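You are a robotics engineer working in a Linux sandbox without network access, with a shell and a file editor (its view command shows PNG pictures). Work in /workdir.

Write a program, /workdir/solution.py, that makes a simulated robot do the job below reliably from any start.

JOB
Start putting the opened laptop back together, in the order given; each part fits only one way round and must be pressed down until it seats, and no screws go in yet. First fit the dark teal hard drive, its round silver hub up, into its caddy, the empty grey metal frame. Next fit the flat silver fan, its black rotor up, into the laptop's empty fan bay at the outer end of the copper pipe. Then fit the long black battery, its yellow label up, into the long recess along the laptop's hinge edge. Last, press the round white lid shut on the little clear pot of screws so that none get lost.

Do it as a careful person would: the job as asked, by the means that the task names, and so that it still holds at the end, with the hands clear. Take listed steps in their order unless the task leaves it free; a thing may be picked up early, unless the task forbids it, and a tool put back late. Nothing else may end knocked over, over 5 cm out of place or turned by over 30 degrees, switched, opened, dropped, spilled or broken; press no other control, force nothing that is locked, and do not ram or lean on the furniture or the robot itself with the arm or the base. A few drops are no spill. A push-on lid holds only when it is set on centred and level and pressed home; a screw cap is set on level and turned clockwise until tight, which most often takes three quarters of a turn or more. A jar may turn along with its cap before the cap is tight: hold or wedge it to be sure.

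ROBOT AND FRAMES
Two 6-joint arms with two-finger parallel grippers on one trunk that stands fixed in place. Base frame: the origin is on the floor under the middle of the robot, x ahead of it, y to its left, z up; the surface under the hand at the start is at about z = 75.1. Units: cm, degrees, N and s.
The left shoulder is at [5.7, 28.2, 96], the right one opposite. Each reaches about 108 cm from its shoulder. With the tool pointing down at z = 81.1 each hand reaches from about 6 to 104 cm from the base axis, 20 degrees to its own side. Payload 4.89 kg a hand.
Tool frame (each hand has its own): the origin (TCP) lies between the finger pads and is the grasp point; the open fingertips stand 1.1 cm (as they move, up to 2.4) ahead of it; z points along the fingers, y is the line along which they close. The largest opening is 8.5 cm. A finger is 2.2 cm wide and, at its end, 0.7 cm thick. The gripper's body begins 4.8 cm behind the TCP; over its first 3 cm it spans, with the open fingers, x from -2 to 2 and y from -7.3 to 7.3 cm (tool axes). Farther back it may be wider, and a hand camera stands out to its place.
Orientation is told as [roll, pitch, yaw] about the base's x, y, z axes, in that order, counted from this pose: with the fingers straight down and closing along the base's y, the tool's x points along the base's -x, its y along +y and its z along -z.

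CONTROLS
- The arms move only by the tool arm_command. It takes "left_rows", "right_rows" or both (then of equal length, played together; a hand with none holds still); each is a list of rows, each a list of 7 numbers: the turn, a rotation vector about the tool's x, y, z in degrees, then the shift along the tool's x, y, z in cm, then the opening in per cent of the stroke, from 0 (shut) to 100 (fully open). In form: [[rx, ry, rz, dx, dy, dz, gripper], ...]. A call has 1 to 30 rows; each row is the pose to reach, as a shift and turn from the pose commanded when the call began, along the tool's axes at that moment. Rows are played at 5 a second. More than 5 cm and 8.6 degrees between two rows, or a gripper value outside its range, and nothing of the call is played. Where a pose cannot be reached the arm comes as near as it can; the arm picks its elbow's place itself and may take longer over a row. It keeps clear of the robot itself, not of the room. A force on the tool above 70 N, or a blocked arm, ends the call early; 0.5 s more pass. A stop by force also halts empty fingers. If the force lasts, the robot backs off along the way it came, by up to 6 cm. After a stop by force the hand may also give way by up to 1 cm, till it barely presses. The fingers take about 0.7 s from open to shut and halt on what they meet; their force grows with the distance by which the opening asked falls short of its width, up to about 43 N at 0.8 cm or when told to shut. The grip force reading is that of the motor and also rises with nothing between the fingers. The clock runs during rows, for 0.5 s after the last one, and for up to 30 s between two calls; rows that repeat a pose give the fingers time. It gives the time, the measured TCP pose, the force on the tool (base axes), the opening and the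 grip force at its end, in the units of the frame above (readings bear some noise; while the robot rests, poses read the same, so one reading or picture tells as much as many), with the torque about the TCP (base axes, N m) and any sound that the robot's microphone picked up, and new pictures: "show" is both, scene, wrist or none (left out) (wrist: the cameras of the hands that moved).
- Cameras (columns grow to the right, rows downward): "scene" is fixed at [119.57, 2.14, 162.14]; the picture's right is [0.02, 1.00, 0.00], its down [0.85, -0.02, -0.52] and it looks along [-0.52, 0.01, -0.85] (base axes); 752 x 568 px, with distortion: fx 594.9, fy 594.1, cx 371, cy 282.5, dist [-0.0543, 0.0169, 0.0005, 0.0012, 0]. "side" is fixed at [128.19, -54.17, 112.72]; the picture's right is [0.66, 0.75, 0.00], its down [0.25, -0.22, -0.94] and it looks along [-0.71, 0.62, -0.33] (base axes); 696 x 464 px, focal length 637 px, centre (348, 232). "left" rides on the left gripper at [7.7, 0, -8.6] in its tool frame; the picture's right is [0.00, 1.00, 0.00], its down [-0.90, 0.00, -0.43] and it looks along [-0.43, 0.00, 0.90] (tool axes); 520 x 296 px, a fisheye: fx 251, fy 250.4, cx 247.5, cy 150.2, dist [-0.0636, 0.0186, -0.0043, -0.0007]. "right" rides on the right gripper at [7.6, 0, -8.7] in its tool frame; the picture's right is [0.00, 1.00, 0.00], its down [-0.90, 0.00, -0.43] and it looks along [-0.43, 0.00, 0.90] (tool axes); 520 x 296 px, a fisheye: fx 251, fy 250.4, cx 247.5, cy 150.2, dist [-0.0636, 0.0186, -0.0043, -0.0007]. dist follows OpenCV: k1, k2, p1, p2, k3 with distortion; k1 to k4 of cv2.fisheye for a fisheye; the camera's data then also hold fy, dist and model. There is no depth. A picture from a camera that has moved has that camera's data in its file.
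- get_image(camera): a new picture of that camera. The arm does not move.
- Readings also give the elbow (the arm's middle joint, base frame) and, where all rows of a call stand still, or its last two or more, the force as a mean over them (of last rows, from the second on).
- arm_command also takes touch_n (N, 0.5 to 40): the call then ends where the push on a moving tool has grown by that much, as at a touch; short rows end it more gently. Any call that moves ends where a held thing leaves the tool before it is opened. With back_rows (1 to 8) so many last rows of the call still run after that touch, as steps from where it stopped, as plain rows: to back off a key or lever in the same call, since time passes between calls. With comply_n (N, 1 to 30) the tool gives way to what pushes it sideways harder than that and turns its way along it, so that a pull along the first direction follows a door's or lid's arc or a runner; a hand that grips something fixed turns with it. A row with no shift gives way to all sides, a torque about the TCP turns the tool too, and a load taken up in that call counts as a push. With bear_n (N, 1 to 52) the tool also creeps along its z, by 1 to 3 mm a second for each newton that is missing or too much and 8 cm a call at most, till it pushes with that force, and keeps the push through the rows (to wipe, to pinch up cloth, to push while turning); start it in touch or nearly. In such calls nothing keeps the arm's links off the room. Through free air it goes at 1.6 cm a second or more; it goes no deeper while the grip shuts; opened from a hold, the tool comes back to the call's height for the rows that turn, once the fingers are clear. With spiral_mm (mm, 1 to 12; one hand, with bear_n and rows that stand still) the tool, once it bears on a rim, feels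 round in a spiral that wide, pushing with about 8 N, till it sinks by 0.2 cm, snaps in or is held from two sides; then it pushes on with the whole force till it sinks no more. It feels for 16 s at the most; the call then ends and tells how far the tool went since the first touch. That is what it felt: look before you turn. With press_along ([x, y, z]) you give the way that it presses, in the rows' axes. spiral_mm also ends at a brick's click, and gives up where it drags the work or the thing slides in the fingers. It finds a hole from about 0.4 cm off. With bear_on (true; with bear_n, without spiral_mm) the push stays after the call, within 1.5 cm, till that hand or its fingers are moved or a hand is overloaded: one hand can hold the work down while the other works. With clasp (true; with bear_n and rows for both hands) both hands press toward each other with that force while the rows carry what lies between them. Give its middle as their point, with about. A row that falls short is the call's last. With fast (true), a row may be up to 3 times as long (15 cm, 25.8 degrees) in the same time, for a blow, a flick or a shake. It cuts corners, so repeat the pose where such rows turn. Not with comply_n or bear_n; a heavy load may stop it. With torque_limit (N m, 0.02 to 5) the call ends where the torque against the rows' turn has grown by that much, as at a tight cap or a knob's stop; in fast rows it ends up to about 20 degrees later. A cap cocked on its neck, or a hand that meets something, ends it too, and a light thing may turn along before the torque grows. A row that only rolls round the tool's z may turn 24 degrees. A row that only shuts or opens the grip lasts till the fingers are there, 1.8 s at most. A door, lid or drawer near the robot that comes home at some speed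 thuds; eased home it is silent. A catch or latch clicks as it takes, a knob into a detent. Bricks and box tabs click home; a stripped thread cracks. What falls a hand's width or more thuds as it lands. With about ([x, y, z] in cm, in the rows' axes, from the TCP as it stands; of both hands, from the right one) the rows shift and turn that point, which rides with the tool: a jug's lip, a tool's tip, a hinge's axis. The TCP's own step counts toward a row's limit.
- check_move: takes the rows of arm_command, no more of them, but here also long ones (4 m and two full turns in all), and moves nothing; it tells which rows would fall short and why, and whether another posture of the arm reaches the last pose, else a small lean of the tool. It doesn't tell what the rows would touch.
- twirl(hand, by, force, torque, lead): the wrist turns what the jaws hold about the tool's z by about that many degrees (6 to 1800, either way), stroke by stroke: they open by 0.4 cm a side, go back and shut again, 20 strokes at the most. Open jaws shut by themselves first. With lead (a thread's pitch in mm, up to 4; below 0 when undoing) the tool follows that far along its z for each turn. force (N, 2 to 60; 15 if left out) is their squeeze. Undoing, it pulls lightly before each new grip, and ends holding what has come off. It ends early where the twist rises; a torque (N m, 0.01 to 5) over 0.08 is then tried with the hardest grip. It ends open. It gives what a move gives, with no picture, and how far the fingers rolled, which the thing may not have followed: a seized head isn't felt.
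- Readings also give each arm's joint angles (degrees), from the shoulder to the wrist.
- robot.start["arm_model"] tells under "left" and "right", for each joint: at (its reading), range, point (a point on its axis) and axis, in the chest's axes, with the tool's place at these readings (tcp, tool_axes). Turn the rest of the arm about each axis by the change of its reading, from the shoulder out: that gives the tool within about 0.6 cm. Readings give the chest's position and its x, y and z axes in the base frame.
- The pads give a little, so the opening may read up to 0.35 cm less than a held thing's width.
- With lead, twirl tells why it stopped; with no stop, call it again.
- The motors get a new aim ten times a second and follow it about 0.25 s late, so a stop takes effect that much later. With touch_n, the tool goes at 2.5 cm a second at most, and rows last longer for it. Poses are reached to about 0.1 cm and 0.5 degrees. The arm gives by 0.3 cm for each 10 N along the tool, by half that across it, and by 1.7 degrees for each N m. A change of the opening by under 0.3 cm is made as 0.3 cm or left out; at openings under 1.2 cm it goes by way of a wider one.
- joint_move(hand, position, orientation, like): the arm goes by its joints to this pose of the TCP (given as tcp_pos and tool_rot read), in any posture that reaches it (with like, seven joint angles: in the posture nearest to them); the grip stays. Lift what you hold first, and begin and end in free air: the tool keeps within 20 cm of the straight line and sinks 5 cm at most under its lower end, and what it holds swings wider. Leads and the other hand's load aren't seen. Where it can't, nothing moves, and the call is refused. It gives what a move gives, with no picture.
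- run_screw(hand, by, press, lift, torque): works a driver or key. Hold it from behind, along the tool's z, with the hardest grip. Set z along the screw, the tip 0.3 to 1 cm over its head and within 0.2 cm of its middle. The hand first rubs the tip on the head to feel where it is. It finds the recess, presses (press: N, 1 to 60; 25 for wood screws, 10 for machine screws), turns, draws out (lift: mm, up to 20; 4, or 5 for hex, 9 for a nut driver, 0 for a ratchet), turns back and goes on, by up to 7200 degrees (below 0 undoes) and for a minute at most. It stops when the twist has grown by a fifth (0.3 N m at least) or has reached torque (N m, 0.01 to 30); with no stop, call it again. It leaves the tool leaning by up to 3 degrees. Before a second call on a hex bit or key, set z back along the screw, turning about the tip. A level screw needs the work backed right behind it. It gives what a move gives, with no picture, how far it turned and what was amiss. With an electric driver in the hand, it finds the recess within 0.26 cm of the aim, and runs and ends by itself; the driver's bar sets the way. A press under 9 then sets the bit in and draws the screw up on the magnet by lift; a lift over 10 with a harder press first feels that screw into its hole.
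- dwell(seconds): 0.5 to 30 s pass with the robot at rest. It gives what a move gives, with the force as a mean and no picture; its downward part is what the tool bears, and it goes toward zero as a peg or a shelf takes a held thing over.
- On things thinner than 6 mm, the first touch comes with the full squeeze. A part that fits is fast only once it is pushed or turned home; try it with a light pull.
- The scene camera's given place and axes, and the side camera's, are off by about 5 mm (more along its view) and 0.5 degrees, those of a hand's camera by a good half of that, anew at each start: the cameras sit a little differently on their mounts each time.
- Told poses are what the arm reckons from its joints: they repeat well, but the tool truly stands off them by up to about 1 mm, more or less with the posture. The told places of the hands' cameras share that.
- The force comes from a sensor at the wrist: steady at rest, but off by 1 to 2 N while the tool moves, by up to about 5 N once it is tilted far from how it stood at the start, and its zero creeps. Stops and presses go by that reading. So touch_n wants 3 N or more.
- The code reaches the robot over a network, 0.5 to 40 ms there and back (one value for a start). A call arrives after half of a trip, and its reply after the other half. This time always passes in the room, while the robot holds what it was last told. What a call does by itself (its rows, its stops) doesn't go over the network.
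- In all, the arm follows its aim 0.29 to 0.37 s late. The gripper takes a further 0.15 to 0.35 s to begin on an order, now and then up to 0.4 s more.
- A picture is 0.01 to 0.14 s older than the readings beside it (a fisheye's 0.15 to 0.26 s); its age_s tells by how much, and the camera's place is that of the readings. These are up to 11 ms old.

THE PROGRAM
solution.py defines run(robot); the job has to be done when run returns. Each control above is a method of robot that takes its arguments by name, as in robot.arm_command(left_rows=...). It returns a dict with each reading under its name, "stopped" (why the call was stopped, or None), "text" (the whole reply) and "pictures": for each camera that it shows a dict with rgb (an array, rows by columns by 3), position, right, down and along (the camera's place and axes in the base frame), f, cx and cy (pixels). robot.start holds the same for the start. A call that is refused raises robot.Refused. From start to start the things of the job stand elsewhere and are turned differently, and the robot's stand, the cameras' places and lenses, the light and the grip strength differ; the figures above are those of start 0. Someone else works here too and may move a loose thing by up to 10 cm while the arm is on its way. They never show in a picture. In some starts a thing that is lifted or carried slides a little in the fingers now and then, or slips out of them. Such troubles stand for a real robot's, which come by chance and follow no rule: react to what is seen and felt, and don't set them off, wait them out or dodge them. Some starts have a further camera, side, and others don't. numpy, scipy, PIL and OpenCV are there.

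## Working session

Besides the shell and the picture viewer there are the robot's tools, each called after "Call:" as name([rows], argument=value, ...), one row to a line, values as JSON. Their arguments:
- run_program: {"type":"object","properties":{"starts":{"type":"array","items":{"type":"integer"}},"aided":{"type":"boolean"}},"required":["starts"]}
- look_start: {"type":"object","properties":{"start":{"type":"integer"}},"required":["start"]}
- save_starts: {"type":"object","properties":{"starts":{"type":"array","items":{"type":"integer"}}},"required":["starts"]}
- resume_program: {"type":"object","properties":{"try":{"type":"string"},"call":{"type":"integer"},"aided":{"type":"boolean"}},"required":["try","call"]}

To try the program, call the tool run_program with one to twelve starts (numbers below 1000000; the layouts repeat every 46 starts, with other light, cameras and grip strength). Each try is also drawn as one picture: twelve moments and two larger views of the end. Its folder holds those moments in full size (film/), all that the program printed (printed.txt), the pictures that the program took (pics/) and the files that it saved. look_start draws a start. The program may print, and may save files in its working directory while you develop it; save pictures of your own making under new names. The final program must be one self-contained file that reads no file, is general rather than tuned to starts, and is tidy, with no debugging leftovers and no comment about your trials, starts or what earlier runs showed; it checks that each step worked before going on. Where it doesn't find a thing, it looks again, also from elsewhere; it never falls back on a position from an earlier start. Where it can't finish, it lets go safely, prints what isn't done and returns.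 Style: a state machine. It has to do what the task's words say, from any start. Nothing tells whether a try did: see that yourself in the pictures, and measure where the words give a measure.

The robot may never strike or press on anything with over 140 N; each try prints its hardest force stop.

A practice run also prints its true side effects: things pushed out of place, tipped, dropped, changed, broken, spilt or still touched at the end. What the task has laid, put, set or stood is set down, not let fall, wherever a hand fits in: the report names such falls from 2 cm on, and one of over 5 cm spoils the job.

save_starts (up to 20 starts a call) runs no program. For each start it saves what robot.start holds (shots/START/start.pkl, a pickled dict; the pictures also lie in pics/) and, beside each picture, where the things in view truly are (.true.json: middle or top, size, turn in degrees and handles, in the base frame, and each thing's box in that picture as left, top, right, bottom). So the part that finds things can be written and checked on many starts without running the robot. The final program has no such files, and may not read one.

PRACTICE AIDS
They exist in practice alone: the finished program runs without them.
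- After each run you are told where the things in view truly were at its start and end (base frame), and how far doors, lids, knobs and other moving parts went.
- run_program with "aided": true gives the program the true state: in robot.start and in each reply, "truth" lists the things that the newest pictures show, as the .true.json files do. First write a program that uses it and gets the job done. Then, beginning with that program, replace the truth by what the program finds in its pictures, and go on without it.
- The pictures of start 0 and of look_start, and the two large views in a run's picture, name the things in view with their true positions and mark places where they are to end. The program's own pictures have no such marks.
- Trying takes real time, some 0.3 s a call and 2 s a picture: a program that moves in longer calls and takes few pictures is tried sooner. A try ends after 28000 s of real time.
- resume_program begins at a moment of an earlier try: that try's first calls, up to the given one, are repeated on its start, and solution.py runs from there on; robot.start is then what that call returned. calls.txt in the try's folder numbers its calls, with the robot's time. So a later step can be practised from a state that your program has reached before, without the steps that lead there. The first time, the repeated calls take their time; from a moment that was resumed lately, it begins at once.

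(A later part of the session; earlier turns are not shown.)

```bash
cd /workdir && tail -22 runs/028_start73/trace.txt | cut -c1-170; for s in 58 73 46 51; do grep -B6 "left the tool" runs/028_start$s/trace.txt | grep -E "JUDGE|feel|PICK|left the" | cut -c1-125; done
```

```text
t1036 c663 PICK battery [left] left -3.2 180 0 spare 17.1 15.7 aside None
     v167 battery (40.48 12.33 76.18 | 94.50 t0.8) fit 0.91 shown 0.78 moved 0.03 
     feel True off goal (-0.02 0.02 0.44 | 0.30 t0.2) tip 1.10 F [1.4 0.1 0.9] w 4.4
     v168 battery (40.48 12.35 76.18 | 94.51 t0.8) fit 0.93 shown 0.74 moved 0.02 
     v169 HELD (-3.25 0.05 -2.40 | 179.80 t0.2) [0.97, 0.99, 0.99, 0.88]
DROP drop (-0.14 0.49 1.78 | 0.60 t0.0)
t1054 c676 LET_GO battery [left] held (-3.25 0.05 -2.40 | 179.80 t0.2) w 3.32 miss (-0.13 0.47 1.75 | 0.32 t0.1)
t1057 c678 FIND battery [left] 
     v170 REC battery (36.93 12.45 75.63 | 91.59 t4.3) fit 0.95 shown 1.00 [0.08, 0.95, 0.08, 0.1, 0.61, 0.07]
     v171 laptop (49.67 13.34 75.10 | 91.15 t0.0) fit 0.94 shown 1.38 moved 0.04 [ 0.08  0.25 -0.43  0.07 -0.12 -0.28]
t1074 c690 JUDGE battery [left] miss (0.00 2.11 -0.59 | 0.44 t4.3) snapped False
t1074 c690 PLAN battery [left] 
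t1074 c690 PICK battery [left] left 0.0 180 0 spare 10.3 13.4 aside None
     v174 battery (36.88 12.24 75.62 | 91.78 t4.3) fit 0.82 shown 0.89 moved 0.22 
     feel True off goal (0.00 0.09 0.80 | -0.19 t0.2) tip 0.90 F [0.3 0.9 2.3] w 4.4
     v175 battery (36.88 12.23 75.62 | 91.66 t4.3) fit 0.96 shown 0.75 moved 0.01 
t1091 c700 LET_GO battery [left] held None w 2.72
t1094 c702 FIND battery [left] 
     v176 REC battery (36.33 12.27 75.10 | 91.41 t0.0) fit 1.00 shown 1.00 [1.0, 1.0, 1.0, 1.0, 0.08, 0.07, 0.99, 1.0]
     v177 laptop (49.66 13.33 75.10 | 91.04 t0.0) fit 0.93 shown 1.38 moved 0.01 [ 0.09  0.23 -0.43  0.03 -0.14 -0.2 ]
t1113 c715 JUDGE battery [left] miss (-0.19 2.70 -1.12 | 0.38 t0.0) snapped False
t1113 c715 PLAN battery [left] 
```

```bash
cd /workdir && cat mk.sh && wc -l src/*.py && cat src/f_job.py
```

```text
#!/bin/bash
# usage: mk.sh final | mk.sh [extra files]  (debug build)
S="src/a_head.py src/b_draw.py src/c_models.py src/d_see.py src/e_arm.py src/f_job.py"
if [ "$1" = final ]; then cat $S > solution.py; else cat $S dev/dbg2.py "$@" > solution.py; fi; python -m py_compile solution.py
   91 src/a_head.py
   85 src/b_draw.py
   65 src/c_models.py
  283 src/d_see.py
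  193 src/e_arm.py
  554 src/f_job.py
 1271 total


# ------------------------------------------------------------------ the steps

@dataclass(eq=False)
class Step:
    words: str
    part: Drawing
    holder: Drawing
    seat: Pose              # the seated part, in the holder's frame
    entry: tuple            # the shift from the seat at which the part goes in most freely
    nudge: tuple            # the size of a correction along and across the fingers
    landing: float          # the height over the table that the fingertips pass when the part has entered
    carry: float            # the height of its underside over the table on the way
    spots: tuple            # where the fingertips take it: best at the first
    width: float
    squeeze: float          # how far under that width the fingers are told to shut
    release: float          # the opening that lets it go inside the holder
    span: float             # the opening at which both fingertips stand on its top
    slack: tuple            # how far off its seat, along and across, it can still be rubbed and pressed home


STEPS = (
    Step("fit the hard drive into its caddy", DRIVE, CADDY, Pose.flat(-0.55, 0.01, 0.06),
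         entry=(0.13, 0.0), nudge=(0.12, 0.07), landing=0.9, carry=2.2,
         spots=((0.0, 0.0, 0.3), (-2.0, 0.0, 0.3), (2.0, 0.0, 0.3)),
         width=7.0, squeeze=1.0, release=7.7, span=3.5, slack=(3.0, 0.6)),
    Step("fit the fan into its bay", FAN, LAPTOP, Pose.flat(11.24, 5.78, 1.05, 180.0),
         entry=(0.05, 0.07), nudge=(0.1, 0.1), landing=1.5, carry=2.9,
         spots=((-0.8, 0.55, 0.12), (-2.0, 0.55, 0.12)),
         width=7.24, squeeze=0.7, release=7.8, span=4.4, slack=(0.5, 0.5)),
    Step("fit the battery into its recess", BATTERY, LAPTOP, Pose.flat(-0.63, 10.65, 1.12),
         entry=(0.05, -0.03), nudge=(0.15, 0.1), landing=2.3, carry=2.9,
         spots=((0.0, 0.0, 0.08), (-3.2, 0.0, 0.08), (3.0, 0.0, 0.08), (6.0, 0.0, 0.08)),
         width=3.28, squeeze=0.55, release=3.75, span=0.5, slack=(1.5, 0.6)),
    Step("press the lid shut on the pot of screws", LID, POT, Pose.flat(0.0, 0.0, 1.5),
         entry=(0.0, 0.0), nudge=(0.13, 0.1), landing=1.98, carry=2.8,
         spots=((0.0, 0.0, 0.1),),
         width=3.7, squeeze=1.0, release=5.0, span=1.2, slack=(0.3, 0.3)))

# Where a part that has met an edge is lowered next: nudges along and across the fingers, and a turn.
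NUDGES = ((0, 0, 0), (1, 0, 0), (-1, 0, 0), (0, 1, 0), (0, -1, 0), (1, 1, 0.5), (1, -1, -0.5),
          (-1, 1, -0.5), (-1, -1, 0.5), (2, 0, 0), (-2, 0, 0), (0, 2, 0), (0, -2, 0))


@dataclass
class Grip:
    """A way to take a step's part: a hand, a spot, the hand's yaw on the part and its lean."""
    step: Step
    hand: Hand
    spot: tuple
    yaw: float
    lean: float

    @cached_property
    def grasp(self):
        """The hand's pose in the part's frame."""
        return tips_at(self.spot, self.yaw, self.lean, self.step.width)

    @property
    def footing(self):
        """What tells where the fingers come down."""
        return self.spot, self.yaw % 180

    def spare(self, part):
        return self.hand.spare((part @ self.grasp).raised(2.0))

    def room(self, part, floorplan):
        """How much bare table there is round the open fingers."""
        fingers = [(x, side * (self.step.width / 2 + y), 0) for x in (-1.1, 0, 1.1) for side in (-1, 1) for y in (0.8, 1.4)]
        return floorplan.clearance((part @ Pose.flat(*self.spot, self.yaw))(fingers))


class Slipped(Exception):
    """The part has left the fingers."""


# ------------------------------------------------------------------ the state machine

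class Job:
    """Each state is a method that gives the next state."""
    LIMITS = {"find": 60, "slide": 12, "pick": 30, "carry": 30, "lower": 50}

    def __init__(self, robot):
        self.robot, self.ear = robot, Ear()
        self.hands = [Hand(robot, side, self.ear) for side in ("left", "right")]
        self.hand = self.hands[0]
        self.todo, self.finished, self.reviews = list(STEPS), [], 0
        self.poses, self.views = {}, {}
        self.tries, self.failures = Counter(), Counter()
        self.grip = self.held = self.home = self.aside = self.sliding = None

    @property
    def step(self):
        return self.todo[0]

    def run(self):
        state = self.survey
        try:
            while state is not None:
                self.tries[state.__name__] += 1
                if self.tries[state.__name__] > self.LIMITS.get(state.__name__, np.inf):
                    raise Stuck(f"too many tries to {state.__name__} the {self.step.part.name}")
                try:
                    state = state()
                except Slipped:
                    state = self.let_go
        except (Stuck, self.robot.Refused) as trouble:
            print("Stopped:", trouble)
            if self.held is not None:
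                self.hand.feel_down(self.hand.pose.raised(TABLE_Z - 0.3 - self.poses[self.step.part].p[2]))
                self.let_go()
        with suppress(Stuck):
            self.hand.park()
        for step in self.todo:
            print("Not done:", step.words)

    # -------------------------------------------------------------- states

    def survey(self):
        view = next(self.overviews())
        for drawing in (LAPTOP, DRIVE, CADDY, FAN, BATTERY, LID, POT):
            for _, pose in search(drawing, view, TABLE_AREA, TABLE_Z, 1):
                self.poses[drawing] = pose
        self.locate(LAPTOP)
        return self.find

    def find(self):
        """Look closely at the part and at its holder."""
        step = self.step
        self.views = {}
        self.locate(step.part)
        part, view = self.poses[step.part], self.views[step.part]
        view.screens = [(step.part, part)]
        if self.ear.snapped and abs(part.p[2] - TABLE_Z - step.seat.p[2]) < 0.5 and (
                step.holder is POT or apart(self.under(), self.poses[step.holder]) > 1.0):
            self.poses[step.holder] = self.under()
        covered = step.holder is not CADDY and step.holder in self.poses and apart(part, self.seated()) < 2.0
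        if not (covered and (step.holder is POT or self.confirm_holder(view, LYING))):
            self.locate(step.holder)
        return self.judge

    def judge(self):
        """Tell from where the part lies whether it is seated, wants pressing or has to be picked up."""
        step = self.step
        miss = self.seated().inverse() @ self.poses[step.part]
        off = np.abs(miss.p) + [0, slant(miss.yaw / 2) * 2 * step.part.high[0], 0]
        if all(off < 0.45) and (self.ear.snapped or (step in self.finished and self.tries["press"])):
            self.finished.append(self.todo.pop(0))
            return self.next_step
        if self.ear.loosened:
            return self.next_step
        self.ear.snapped = False
        presses = 6 if step.part is DRIVE else 2
        if all(off < (*step.slack, 1.0)) and self.tries["press"] < presses:
            return self.press
        return self.plan

    def plan(self):
        """Choose a grip that serves from the table to the seat, or the move that leads to one."""
        step, part, seated = self.step, self.poses[self.step.part], self.seated()
        floorplan = Floorplan(self.views.values(), self.poses, step.part)
        fitting = [grip for grip in self.grips() if grip.spare(seated) > 0]
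        taking = [grip for grip in self.grips(self.failures["pick"] > 0) if grip.spare(part) > 0]
        roomy = [grip for grip in taking if part.p[2] > TABLE_Z or grip.room(part, floorplan) > 0]
        if not fitting or not taking or (not roomy and self.tries["slide"] < 2):
            drawing = step.part if fitting else step.holder
            self.sliding = drawing, self.shortest_slide(drawing)
            return self.slide
        if self.failures["pick"] >= max(2, len(step.spots)):        # hemmed in where it fell
            toward = np.degrees(np.arctan2(*(seated.p - part.p)[1::-1]))
            self.sliding = step.part, 1.5 * along(toward + (0, 70, -70, 140, -140)[self.tries["slide"] % 5])
            return self.slide

        def cost(grip):
            crowding = sum(max(0.0, 1.0 - grip.room(pose, floorplan)) for pose in (part, seated)) * step.part.round
            strain = sum(max(0.0, 2.0 - grip.spare(pose)) for pose in (part, seated) if grip.spare(pose) > 0)
            return (abs(grip.lean) / 5 + strain + 3 * crowding + (grip.hand is not self.hand)
                    + abs(grip.hand.posture(part @ grip.grasp)[2]) / 200
                    + 5 * step.spots.index(grip.spot) + 30 * self.failures[grip.footing])

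        taking = sorted(roomy or taking, key=cost)
        taking = [grip for grip in taking if grip.spot == taking[0].spot]
        direct = [grip for grip in taking if grip.spare(seated) > 0]
        self.grip, self.aside = (direct[0], None) if direct else self.relay(taking, fitting)
        return self.pick

    def slide(self):
        """Draw a thing over the cloth with the fingertips, into reach or clear of its neighbours."""
        drawing, shift = self.sliding
        pose = self.poses[drawing]
        self.failures.clear()
        if drawing is CADDY:        # the fingers stand inside the frame and push on a rail
            spot, opening, yaws, travel = pose.p, 4.0, (90, -90), shift * (1 + 2.4 / np.linalg.norm(shift))
        else:
            spot, opening, yaws, travel = pose([0, 0, drawing.top]), self.step.span, (0, 90, 180, -90), shift
            if drawing is BATTERY:
                opening, yaws = 8.0, (90, -90)
        hand, start = self.fingertip_pose(spot, opening, [pose.yaw + yaw for yaw in yaws], travel)
        self.use(hand)
        hand.order = opening
        hand.fly(start.raised(1.5))
        if self.confirm(drawing, hand.look(), LYING) and hand.feel_down(start.raised(-0.5)):
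            hand.move(hand.aim.raised(0.25 if drawing is CADDY else -0.25), step=0.1)
            hand.move(hand.aim.moved(travel), step=0.3, rest=1, touch_n=15)
            self.poses[drawing] = pose.moved(shift)
        hand.rise(2.5)
        return self.find

    def pick(self):
        step, grip, hand = self.step, self.grip, self.grip.hand
        self.use(hand)
        hand.order = min(step.width + 1.1, STROKE - 0.35)
        hand.fly((self.poses[step.part] @ grip.grasp).raised(2.0))
        if not self.confirm(step.part, hand.look(), LYING):
            return self.find

        # The open fingers feel for the ground beside the part; they reach lower as they shut.
        part = self.poses[step.part]
        grasp = part @ grip.grasp
        hand.steer(grasp.raised(0.8))
        touched = hand.feel_down(grasp.raised(tip_reach(hand.opening) - tip_reach(step.width) - 0.5))
        ground = hand.tip_z - part([*grip.spot[:2], 0])[2] if touched else 0.0
        if ground < 0.4:
            hand.settle(grasp.raised(min(ground, max(0.15, ground - grip.spot[2]))))
            if not self.confirm(step.part, hand.look(), LYING) or apart(self.poses[step.part] @ grip.grasp, grasp) > 0.4:
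                hand.rise(2.0)
                return self.find
            hand.open_to(step.width - step.squeeze)
        if abs(hand.opening - step.width) > 0.3:
            self.failures.update(("pick", grip.footing))
            return self.let_go

        self.failures = Counter(lower=self.failures["lower"])
        self.home = self.home or part.levelled().at_height(TABLE_Z)
        self.held = hand.pose.inverse() @ self.poses[step.part].raised(np.clip(ground, -0.15, 0.15))
        self.look_at_held()
        if apart(self.poses[step.part], self.seated()) < 0.4 and hand.tug() > 5.5:
            self.ear.snapped = self.ear.loosened = True     # it is fast, so the last pop was another part's
            return self.let_go
        self.haul(self.poses[step.part].at_height(max(TABLE_Z + step.carry, part.p[2] + 1.0)), step=1.0)
        self.tries["press"] = 0
        return self.carry if self.aside is None else self.put_aside

    def carry(self):
        """Bring the part near its seat and measure both.

        A small holder shows behind the part when that is held a little past it. The laptop's
        seats are come to from its middle, away from the table's edge.
        """
        self.look_at_held()
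        hover = self.entry().at_height(TABLE_Z + self.step.carry)
        way = along((hover @ self.held.inverse()).yaw)
        if self.step.holder is LAPTOP:
            way = (self.poses[LAPTOP].p - hover.p) * [1, 1, 0] / apart(self.poses[LAPTOP], hover)
        peeks = [hover.moved(way * distance) for distance in (5.0, 3.5, 2.0, 1.0, 0.0)]
        peeks = [peek for peek in peeks if self.hand.spare(peek @ self.held.inverse()) > -0.4]
        if peeks:
            self.haul(peeks[0])
            if self.confirm_holder(self.look_at_held(), KNOWN):
                return self.lower
        return self.put_aside

    def lower(self):
        step, hand = self.step, self.hand
        self.haul(self.entry().at_height(TABLE_Z + step.carry), step=0.6)
        if not self.confirm_holder(self.look_at_held(), KNOWN, needed=False):
            return self.carry
        misses = self.failures["lower"]
        x, y, yaw = NUDGES[misses % len(NUDGES)]
        goal = self.entry() @ self.held.inverse()
        goal = Pose(goal.p + turn(UP * goal.yaw) @ [x * step.nudge[0], y * step.nudge[1], 0], turn(UP * yaw) @ goal.R)
        if step.holder is CADDY:
            goal = self.square_caddy(goal)
        else:
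            hand.settle(goal.at_height(hand.pose.p[2] - 0.3))
        touched = hand.feel_down(goal.raised(-0.35), stage=0.35)
        self.check_hold()
        if touched and hand.tip_z - TABLE_Z < step.landing + 0.015 * misses:
            if step.holder is not CADDY:        # the fingers land on its rails before the drive is down
                hand.push(45.0)
            return self.let_go
        self.failures["lower"] += 1
        self.haul((hand.pose @ self.held).at_height(TABLE_Z + step.carry), step=0.5)
        return self.lower if touched and self.failures["lower"] % len(NUDGES) else self.put_aside

    def put_aside(self):
        """Set the part down at the chosen place, or else where it came from."""
        place = self.aside or self.home
        if place is None:
            raise Stuck(f"there is no place to set the {self.step.part.name} down")
        self.haul(place.raised(self.step.carry))
        if self.hand.feel_down((place @ self.held.inverse()).raised(-0.6)):
            self.hand.push(4.0)
        return self.let_go

    def let_go(self):
        if self.held is not None:
            self.poses[self.step.part] = self.hand.pose @ self.held
        self.held = None
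        self.hand.open_to(self.step.release)
        self.hand.rise(2.5)
        return self.find

    def press(self):
        """Set the fingertips on the part, rub it toward its seat and press it home."""
        step, part, seated = self.step, self.poses[self.step.part], self.seated()
        travel = (seated.p - part.p) * [1, 1, 0] * (apart(part, seated) > 0.12 and step.part is not LID)
        hand, start = self.fingertip_pose(part([0, 0, step.part.top]), step.span,
                                          [part.yaw + yaw for yaw in (0, 90, 180, -90)], travel)
        self.use(hand)
        hand.order = step.span
        hand.fly(start.raised(1.5))
        if self.confirm(step.part, hand.look(), LYING) and hand.feel_down(start.raised(-0.6)):
            if travel.any() and not self.ear.snapped:
                hand.move(hand.aim.raised(-0.2), step=0.1)
                hand.move(hand.aim.moved(1.3 * travel), step=0.1, rest=1)
            hand.push(48.0)
        hand.rise(2.5)
        return self.find

    def next_step(self):
        """Go on, or go over the finished steps again if one of their parts was heard to come out."""
        if self.ear.loosened and self.reviews < 3:
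            self.todo, self.reviews = list(STEPS), self.reviews + 1
        self.tries.clear()
        self.failures.clear()
        self.home, self.ear.snapped, self.ear.loosened = None, False, False
        return self.find if self.todo else None

    # -------------------------------------------------------------- finding things

    def overviews(self):
        """Wide pictures of the table: from the scene camera with the arms out of its way, then from a hand."""
        for hand in self.hands:
            if hand is self.hand or hand.mount is None:
                hand.park()
        yield View(self.robot.get_image(camera="scene")["pictures"]["scene"])
        for spot in ((78, 16), (52, 14), (56, -14), (80, -14)):
            pose = self.hand.viewpoint(np.r_[spot, TABLE_Z], 30.0)
            if pose is not None:
                yield self.hand.look_from(pose)

    def guesses(self, drawing):
        if drawing in self.poses:
            yield self.poses[drawing]
        for _ in range(2):
            for view in self.overviews():
                found = search(drawing, view, TABLE_AREA, TABLE_Z)
                yield from (pose for likeness, pose in found if likeness > 0.75 * found[0][0])

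    def locate(self, drawing):
        examine = self.examine_laptop if drawing is LAPTOP else self.examine
        if not any(examine(drawing, guess) for guess in self.guesses(drawing)):
            raise Stuck(f"the {drawing.name} is nowhere to be seen")

    def examine(self, drawing, guess):
        """Look at a guessed place from close by; tells whether the thing was found there."""
        step = self.step
        for _ in range(3):
            hands = [hand for hand in (self.hand, *self.hands) if hand.viewpoint(guess.p)]
            if not hands:
                break
            self.use(hands[0])
            view = self.hand.look_from(self.hand.viewpoint(guess.p))
            guesses = [guess]
            if drawing is step.holder:
                view.screens = [(step.part, self.poses[step.part])]
            if drawing is CADDY:        # with the drive lying in it, too little shows for a search
                guesses += [self.under() @ Pose.flat(x, 0.0) for x in (0.0, 1.2, -1.2, 2.4, -2.4)]
            sighting = recognise(drawing, view, guesses, loose=drawing is step.part)
            if sighting is None:
                break
            if apart(sighting.pose, guess) < 3.0:
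                self.poses[drawing], self.views[drawing] = sighting.pose, view
                return True
            guess = sighting.pose
        return False

    def examine_laptop(self, drawing, guess):
        """The same from three sides, which also tells how the hand's camera sits on its mount."""
        spots = (((4, 0, 0), -85), ((8, 2, 0), 0), ((0, 3, 0), 85))
        poses = [self.hand.viewpoint(guess(spot), 17.0, swing) for spot, swing in spots]
        if not all(poses):
            return False
        views = [self.hand.look_from(pose) for pose in poses]
        area = [(centre - 4.0, centre + 4.0) for centre in guess.p[:2]]
        guesses = [guess] + [pose for view in views for _, pose in search(drawing, view, area, TABLE_Z, 1)]
        mount = np.zeros(6) if self.hand.mount is None else self.hand.mount
        for pose in guesses:
            sighting = fit_drawing(drawing, pose, views, reaches=(20, 14, 8, 5, 3, 2, 2), mount=mount)
            if sighting.fit > 0.6:
                self.poses[drawing], self.hand.mount = sighting.pose, sighting.mount
                return True
        return False

    def confirm(self, drawing, view, play):
        """Measure a thing anew near its known pose; tells whether it is still there."""
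        sighting = fit_drawing(drawing, self.poses[drawing], [view], play, (8, 4, 2, 2))
        if sighting.fit > GOOD_FIT:
            self.poses[drawing] = sighting.pose
        return sighting.fit > GOOD_FIT

    def confirm_holder(self, view, play, needed=True):
        holder = self.step.holder
        hidden = np.sum(view.shows(self.poses[holder](holder.points))) < 20
        return self.confirm(holder, view, play) or (hidden and not needed)

    # -------------------------------------------------------------- planning

    def seated(self):
        """Where the part belongs. A round part keeps the yaw that it has."""
        seated = self.poses[self.step.holder] @ self.step.seat
        return Pose.flat(*seated.p, self.poses[self.step.part].yaw) if self.step.part.round else seated

    def under(self):
        """Where the holder would be if the part were seated in it."""
        return (self.poses[self.step.part] @ self.step.seat.inverse()).levelled().at_height(TABLE_Z)

    def entry(self):
        return self.seated() @ Pose.flat(*self.step.entry)

    def grips(self, any_spot=False):
        yaws, leans = ((range(0, 360, 20), (0,)) if self.step.part.round else
                       ((0, 180), (0, 5, -5, 10, -10, 15, -15) if self.step.part is DRIVE else (0,)))
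        spots = self.step.spots if any_spot else self.step.spots[:1]
        return [Grip(self.step, *choice) for choice in product(self.hands, spots, yaws, leans)]

    def relay(self, taking, fitting):
        """A grip, and a bare place to which it brings the part, from where another grip can go on."""
        drawing, part = self.step.part, self.poses[self.step.part]
        middle = self.hand.viewpoint((part.p + self.seated().p) / 2 * [0.9, 1, 1], 32.0)
        views = list(self.views.values()) + ([self.hand.look_from(middle)] if middle else [])
        floorplan = Floorplan(views, self.poses, drawing)
        places = [Pose.flat(*part.p[:2] + (x, y), TABLE_Z, part.yaw + yaw)
                  for x, y, yaw in product(range(-20, 21, 2), range(-34, 35, 2), (0, 25, -25, 50, -50, 90, -90))]

        def cost(place):
            return (apart(place, part) / 15 + abs(wrap(place.yaw - part.yaw)) / 100
                    - min(3.5, floorplan.clearance(place(np.r_[drawing.rim, drawing.rim / 2]))))

        for place in sorted(places, key=cost):
            for grip in taking:
                if grip.spare(place) > 1.0:
                    if any(other.spare(place) > 1.5 and other.room(place, floorplan) > 0.5 for other in fitting):
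                        return grip, place
                    break
        raise Stuck(f"there is no place to hand the {drawing.name} on")

    def shortest_slide(self, drawing):
        """The least shift of the part or its holder after which a grip has reach and room."""
        step, pose, grips = self.step, self.poses[drawing], self.grips()
        floorplan = Floorplan(self.views.values(), self.poses, drawing)
        wanted = min(0.5, floorplan.clearance(pose(drawing.rim)) - 0.1)
        angles = (90, -90) if drawing is CADDY else range(0, 360, 20)

        def merit(shift):
            moved = pose.moved(shift)
            if floorplan.clearance(moved(drawing.rim)) < wanted:
                return -np.inf
            if drawing is step.holder:
                return max(grip.spare(moved @ step.seat) for grip in grips)
            return max(min(grip.spare(moved) - 1.0, grip.room(moved, floorplan) - 0.3) for grip in grips)

        for distance in np.arange(1.5, 12.1, 0.5) if drawing is not LAPTOP else ():
            shift = max((along(pose.yaw + angle) * distance for angle in angles), key=merit)
            if merit(shift) > 0.4:
                return shift
        raise Stuck(f"the {drawing.name} cannot be brought into reach")

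    def fingertip_pose(self, spot, opening, yaws, travel):
        """The most upright way for a hand to set its fingertips on a spot and move them by travel."""
        for lean in (0, 8, 15, 22, 30):
            poses = [tips_at(spot, yaw, lean, opening) for yaw in yaws]
            for hand in (self.hand, *self.hands):
                usable = [pose for pose in poses if min(hand.spare(pose.raised(2.0)), hand.spare(pose.moved(travel))) > 1.0]
                if usable:
                    return hand, min(usable, key=lambda pose: abs(hand.posture(pose)[2]))
        raise Stuck(f"the {self.step.part.name} or its place is out of reach")

    # -------------------------------------------------------------- handling

    def use(self, hand):
        """Change hands; a camera that is used for the first time is checked against the laptop."""
        if hand is not self.hand:
            self.hand.park()
            self.hand = hand
            if hand.mount is None:
                self.locate(LAPTOP)

    def check_hold(self):
        self.poses[self.step.part] = self.hand.pose @ self.held
        if self.hand.opening < self.step.width - 0.35:
            raise Slipped

    def haul(self, place, step=2.5):
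        """Carry the held part to a pose, a short stretch at a time."""
        goal = place @ self.held.inverse()
        for _ in range(3):
            poses = self.hand.path(goal, step)
            poses += poses[-1:] * 3
            for first in range(0, len(poses), 8):
                stopped = self.hand.play(poses[first:first + 8])
                if stopped:
                    self.hand.play([self.hand.aim] * 3)
                self.check_hold()
                if stopped:
                    break
            else:
                return

    def square_caddy(self, goal):
        """Dip one edge of the drive between the rails and push the light caddy square with it.

        Gives the hand's goal for the caddy's new place.
        """
        hand, entry = self.hand, goal @ self.held

        def dipped(side, angle, shift):
            edge = Pose.flat(0.0, side * self.step.width / 2)
            dip = Pose([0.0, side * shift, 0.0], turn([-side * angle, 0.0, 0.0]))
            return entry @ edge @ dip @ (self.held @ edge).inverse()

        side = max((1, -1), key=lambda side: hand.spare(dipped(side, 4.0, 0.0)))
        start = dipped(side, 4.0, -0.25)
        hand.settle(start.raised(1.5))
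        unloaded = hand.force[2]
        hand.feel_down(start.raised(-0.35), stage=0.35)
        height = hand.pose.p[2] - start.p[2] + 0.1 + 0.04 * np.clip(hand.force[2] - unloaded, 0.0, 3.0)
        hand.settle(start.raised(height))       # a fingertip that still touched a rail would drag the caddy
        hand.steer(dipped(side, 4.0, 0.3).raised(height), 0.1, rest=1)
        hand.steer(dipped(side, 0.0, 0.45).raised(height), 0.15, rest=1)
        self.poses[CADDY] = self.poses[CADDY] @ Pose.flat(0.0, side * 0.4)
        return dipped(side, 0.0, 0.42)

    def look_at_held(self):
        """Measure how the part sits in the fingers; gives the view, in which it hides what lies under it."""
        part, view = self.step.part, self.hand.look()
        self.check_hold()
        sighting = fit_drawing(part, self.poses[part], [view], HELD)
        play = HELD if part.round else SLID         # an arc alone does not tell how far away it is
        slid = max((fit_drawing(part, self.hand.pose @ Pose.flat(x, 0) @ self.held, [view], play, (16, 10, 6, 3, 2))
                    for x in (0.0, -1.0, 1.0)), key=lambda other: other.fit)
        if slid.fit > sighting.fit + 0.08:
            sighting = slid
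        if sighting.fit > GOOD_FIT:
            self.poses[part] = sighting.pose
        self.held = self.hand.pose.inverse() @ self.poses[part]
        view.screens = [(part, self.poses[part])]
        return view


def run(robot):
    Job(robot).run()
```

```bash
cd /workdir && cat src/e_arm.py && cat dev/x7.py
```

```text
# ------------------------------------------------------------------ the hands

STROKE = 8.5
CAMERA_PLACE = np.array([-7.65, 0.0, 8.65])
TRAVEL_Z = TABLE_Z + 7.0
TOUCH = 3.5
OUT_OF_REACH = "out of reach"


def hand_pose(place, yaw, lean=0.0):
    """A hand that looks along yaw; with a lean above zero its fingers point that way too."""
    return Pose(place, turn(UP * yaw) @ turn([0.0, -lean, 0.0]))


def tips_at(spot, yaw, lean, opening):
    """The hand's pose with its fingertips either side of a spot, their lowest edge at its height."""
    pose = hand_pose(spot, yaw, lean)
    return pose.raised(1.1 * slant(lean)).moved(pose.R[:, 2] * tip_reach(opening))


class Stuck(Exception):
    """The job cannot be finished."""


class Ear:
    """Follows the sounds: a part snaps as it seats, and pops as it comes out again."""

    def __init__(self):
        self.snapped = False        # the part in hand has seated
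        self.loosened = False       # a part of an earlier step has come out

    def listen(self, reply):
        for line in re.findall(r"^heard.*", reply["text"], re.MULTILINE):
            for sound in re.findall(r"snap|click|pop", line):
                self.loosened |= sound == "pop" and not self.snapped
                self.snapped = sound != "pop"


class Hand:
    """An arm with its gripper and camera.

    Its poses are those of the tool frame stood upright: z runs up the fingers to the wrist,
    y is the line along which they close, and the camera looks along x.
    """

    def __init__(self, robot, side, ear):
        self.robot, self.side, self.ear = robot, side, ear
        self.sign = 1 if side == "left" else -1
        self.base = np.array([6.0, 42.0 * self.sign, 96.0])
        self.mount = None
        self.read(robot.start)
        self.aim, self.order = self.pose, self.opening

    def read(self, reply):
        angles = Rotation.from_euler("xyz", reply[self.side + "_tool_rot"], degrees=True)
        self.pose = Pose(reply[self.side + "_tcp_pos"], angles.as_matrix())
        self.force = np.array(reply[self.side + "_wrist_force"], float)
        self.opening = reply[self.side + "_grip_width"]

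    @property
    def tip_z(self):
        """The height of the fingertips' lowest edge."""
        return self.pose([0, 0, -tip_reach(self.opening)])[2] - 1.1 * abs(self.pose.R[2, 0])

    def posture(self, pose):
        """The arm's heading, how far it has to stretch and the angle of its last joint."""
        wrist = pose.p + 24.2 * pose.R[:, 2] - self.base
        offset = np.arcsin(min(1.0, 13.4 / np.hypot(*wrist[:2])))
        heading = np.degrees(np.arctan2(wrist[1], wrist[0]) + self.sign * offset)
        across = along(heading + 90)
        link = np.cross(across, pose.R[:, 2])
        link /= np.linalg.norm(link)
        joint = wrist - 10.0 * link
        roll = np.degrees(np.arctan2(np.cross(link, pose.R[:, 0]) @ pose.R[:, 2], link @ pose.R[:, 0]))
        return heading, float(np.linalg.norm(joint - across * (joint @ across))), float(roll)

    def spare(self, pose):
        """How much reach is left at a pose; below zero the arm cannot get there."""
        _, stretch, roll = self.posture(pose)
        return min(stretch - 20.0, 80.6 - stretch, (171.0 - abs(roll)) / 4)

    def viewpoint(self, spot, height=16.0, swing=0.0):
        """The most upright pose in reach from which the camera looks at a spot on the table, or None."""
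        yaw = self.posture(hand_pose(spot, 0.0))[0] + swing
        for lean in (0.0, 10.0, 20.0, 30.0):
            eye = np.r_[spot[:2], TABLE_Z + height] - along(yaw) * height * np.tan(np.radians(lean + 16))
            pose = hand_pose(eye, yaw, lean) @ Pose.flat(*-CAMERA_PLACE)
            if self.spare(pose) > 1.0:
                return pose
        return None

    def path(self, goal, step):
        """Poses from the present aim to the goal; the wrist turns the way that its range allows."""
        ends = []
        for pose in (self.aim, goal):
            heading = self.posture(pose)[0]
            lean = Rotation.from_matrix(pose.R @ turn(UP * -pose.yaw)).as_rotvec(degrees=True)
            ends.append(np.r_[pose.p, heading + wrap(pose.yaw - heading), lean])
        change = ends[1] - ends[0]
        count = int(np.ceil(max(1, np.linalg.norm(change[:3]) / step, np.linalg.norm(change[3:]) / min(8, 3 * step))))
        ways = (ends[0] + change * k / count for k in range(1, count + 1))
        return [Pose(way[:3], turn(way[4:]) @ turn(UP * way[3])) for way in ways]

    def play(self, poses, **options):
        """Go through the poses; gives why the arm stopped early, or None."""
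        for first in range(0, len(poses), 20):
            batch = poses[first:first + 20]
            steps = [self.aim.inverse() @ pose for pose in batch]
            rows = [np.r_[FLIP @ Rotation.from_matrix(step.R).as_rotvec(degrees=True), FLIP @ step.p,
                          np.clip(100 * self.order / STROKE, 0, 100)].tolist() for step in steps]
            reply = self.robot.arm_command(**{self.side + "_rows": rows}, **options)
            self.read(reply)
            self.ear.listen(reply)
            self.aim = batch[-1]
            astray = np.linalg.norm(self.pose.p - self.aim.p) > 1.0 + 0.06 * np.linalg.norm(self.force)
            short = OUT_OF_REACH in reply["text"] or (astray and not reply["stopped"])
            if short or reply["stopped"]:
                self.aim = self.pose
                return OUT_OF_REACH if short else reply["stopped"]
        return None

    def move(self, goal, step=3.0, rest=0, **options):
        poses = self.path(goal, step)
        return self.play(poses + poses[-1:] * rest, **options)

    def fly(self, goal):
        """Take the empty hand up, across and down to a pose, and let it come to rest."""
        self.rise(TRAVEL_Z - self.aim.p[2], step=3.0)
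        for pose, step, rest in ((goal.at_height(max(TRAVEL_Z, goal.p[2])), 3.0, 0), (goal, 2.0, 2)):
            for _ in range(4):
                if self.move(pose, step, rest) != OUT_OF_REACH:
                    break
            if np.linalg.norm(self.pose.p - pose.p) > 1.5:
                raise Stuck(f"the {self.side} arm cannot get where it has to")

    def steer(self, goal, step=1.0, **options):
        """A short move through free air that allows for how far the arm stands off its aim."""
        return self.move(goal @ self.pose.inverse() @ self.aim, step, **options)

    def settle(self, goal):
        for _ in range(3):
            self.steer(goal, rest=2)
            miss = goal.inverse() @ self.pose
            if np.linalg.norm(miss.p) < 0.05 and abs(miss.yaw) < 0.2:
                break

    def feel_down(self, goal, stage=3.0):
        """Sink straight to a pose, in stages of that depth; tells whether something was touched."""
        depth = self.pose.p[2] - goal.p[2]
        heights = np.linspace(depth, 0.0, max(1, int(np.ceil(depth / stage))) + 1)[1:]
        return any(self.steer(goal.raised(height), 0.12, touch_n=TOUCH) for height in heights)

    def push(self, force):
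        """Bear down on what is touched until it snaps or the force is reached, then ease off."""
        unloaded, top = self.force[2], self.pose.p[2]
        while self.force[2] - unloaded < force and top - self.aim.p[2] < 3.0:
            home = self.ear.snapped
            if self.move(self.aim.raised(-0.2), step=0.1) or home:
                break
        self.move(self.aim.at_height(max(self.aim.p[2], self.pose.p[2] - 0.15)), step=0.3, rest=1)

    def tug(self):
        """Pull lightly at what is held and come back; gives the force that this took."""
        unloaded = self.force[2]
        self.move(self.aim.raised(0.3), step=0.1, rest=2)
        pull = unloaded - self.force[2]
        self.move(self.aim.raised(-0.3), step=0.1, rest=1)
        return pull

    def rise(self, height, step=1.0):
        goal = self.aim.raised(height)
        if height > 0.3 and self.move(goal, step):
            self.move(goal, step)

    def open_to(self, width):
        self.order = float(np.clip(width, 0.0, STROKE))
        self.play([self.aim] * 6)

    def park(self):
        self.order = STROKE
        self.fly(hand_pose([42.0, 50.0 * self.sign, 100.0], 0.0))

    def look(self):
        reply = self.robot.get_image(camera=self.side)
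        self.ear.listen(reply)
        return View(reply["pictures"][self.side], self.mount, self.pose @ Pose([0, 0, 0], FLIP), self.opening)

    def look_from(self, pose):
        self.order = STROKE
        self.fly(pose)
        return self.look()

def run(robot):
    import builtins
    R=Spy(robot); J=Job(R); rng=np.random.default_rng(int(abs(robot.start['left_tcp_pos'][0]*100+robot.start['right_tcp_pos'][1]*37)))
    try:
        J.survey()
        for S,N in PARTS:
          J.todo=[S]; J.next_step(); J.finished=[]; n=0; st=J.find; SUM.clear(); drop=''
          while st is not None:
            name=st.__name__; J.tries[name]+=1
            try:
              if J.tries['pick']>12 or J.tries['find']>20: raise Stuck('limit')
              if name=='carry' and n<N:
                n+=1
                if ' '.join(SUM[-2:])!='f p' or len(SUM)>2: builtins.print(S.part.name,drop,' '.join(SUM))
                SUM.clear(); J.tries.clear(); J.failures.clear()
                seat=J.seated(); u=rng.uniform(0,1)**2*RANGE[S.part.name]
                way=(J.home.p-seat.p)*[1,1,0]; way/=np.linalg.norm(way)
                p=Pose.flat(*(seat.p[:2]+way[:2]*u+rng.normal(0,.6,2)),TABLE_Z+S.carry,seat.yaw+rng.normal(0,3))
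                J.haul(p); drop='drop '+P(seat.inverse()@p); print('DROP',drop)
                J.let_go(); SUM.clear(); st=J.find
              else: st=st()
            except Slipped: st=J.let_go
            except Stuck as e:
              builtins.print(S.part.name,drop,' '.join(SUM),'STUCK',e); SUM.clear()
              if J.held is not None: J.let_go()
              break
          builtins.print(S.part.name,'end after',n,drop,' '.join(SUM))
    except Exception: traceback.print_exc()
    dump()
RANGE={'hard drive':9,'fan':24,'battery':22,'lid':4}
PARTS=((STEPS[1],14),(STEPS[2],14))
```

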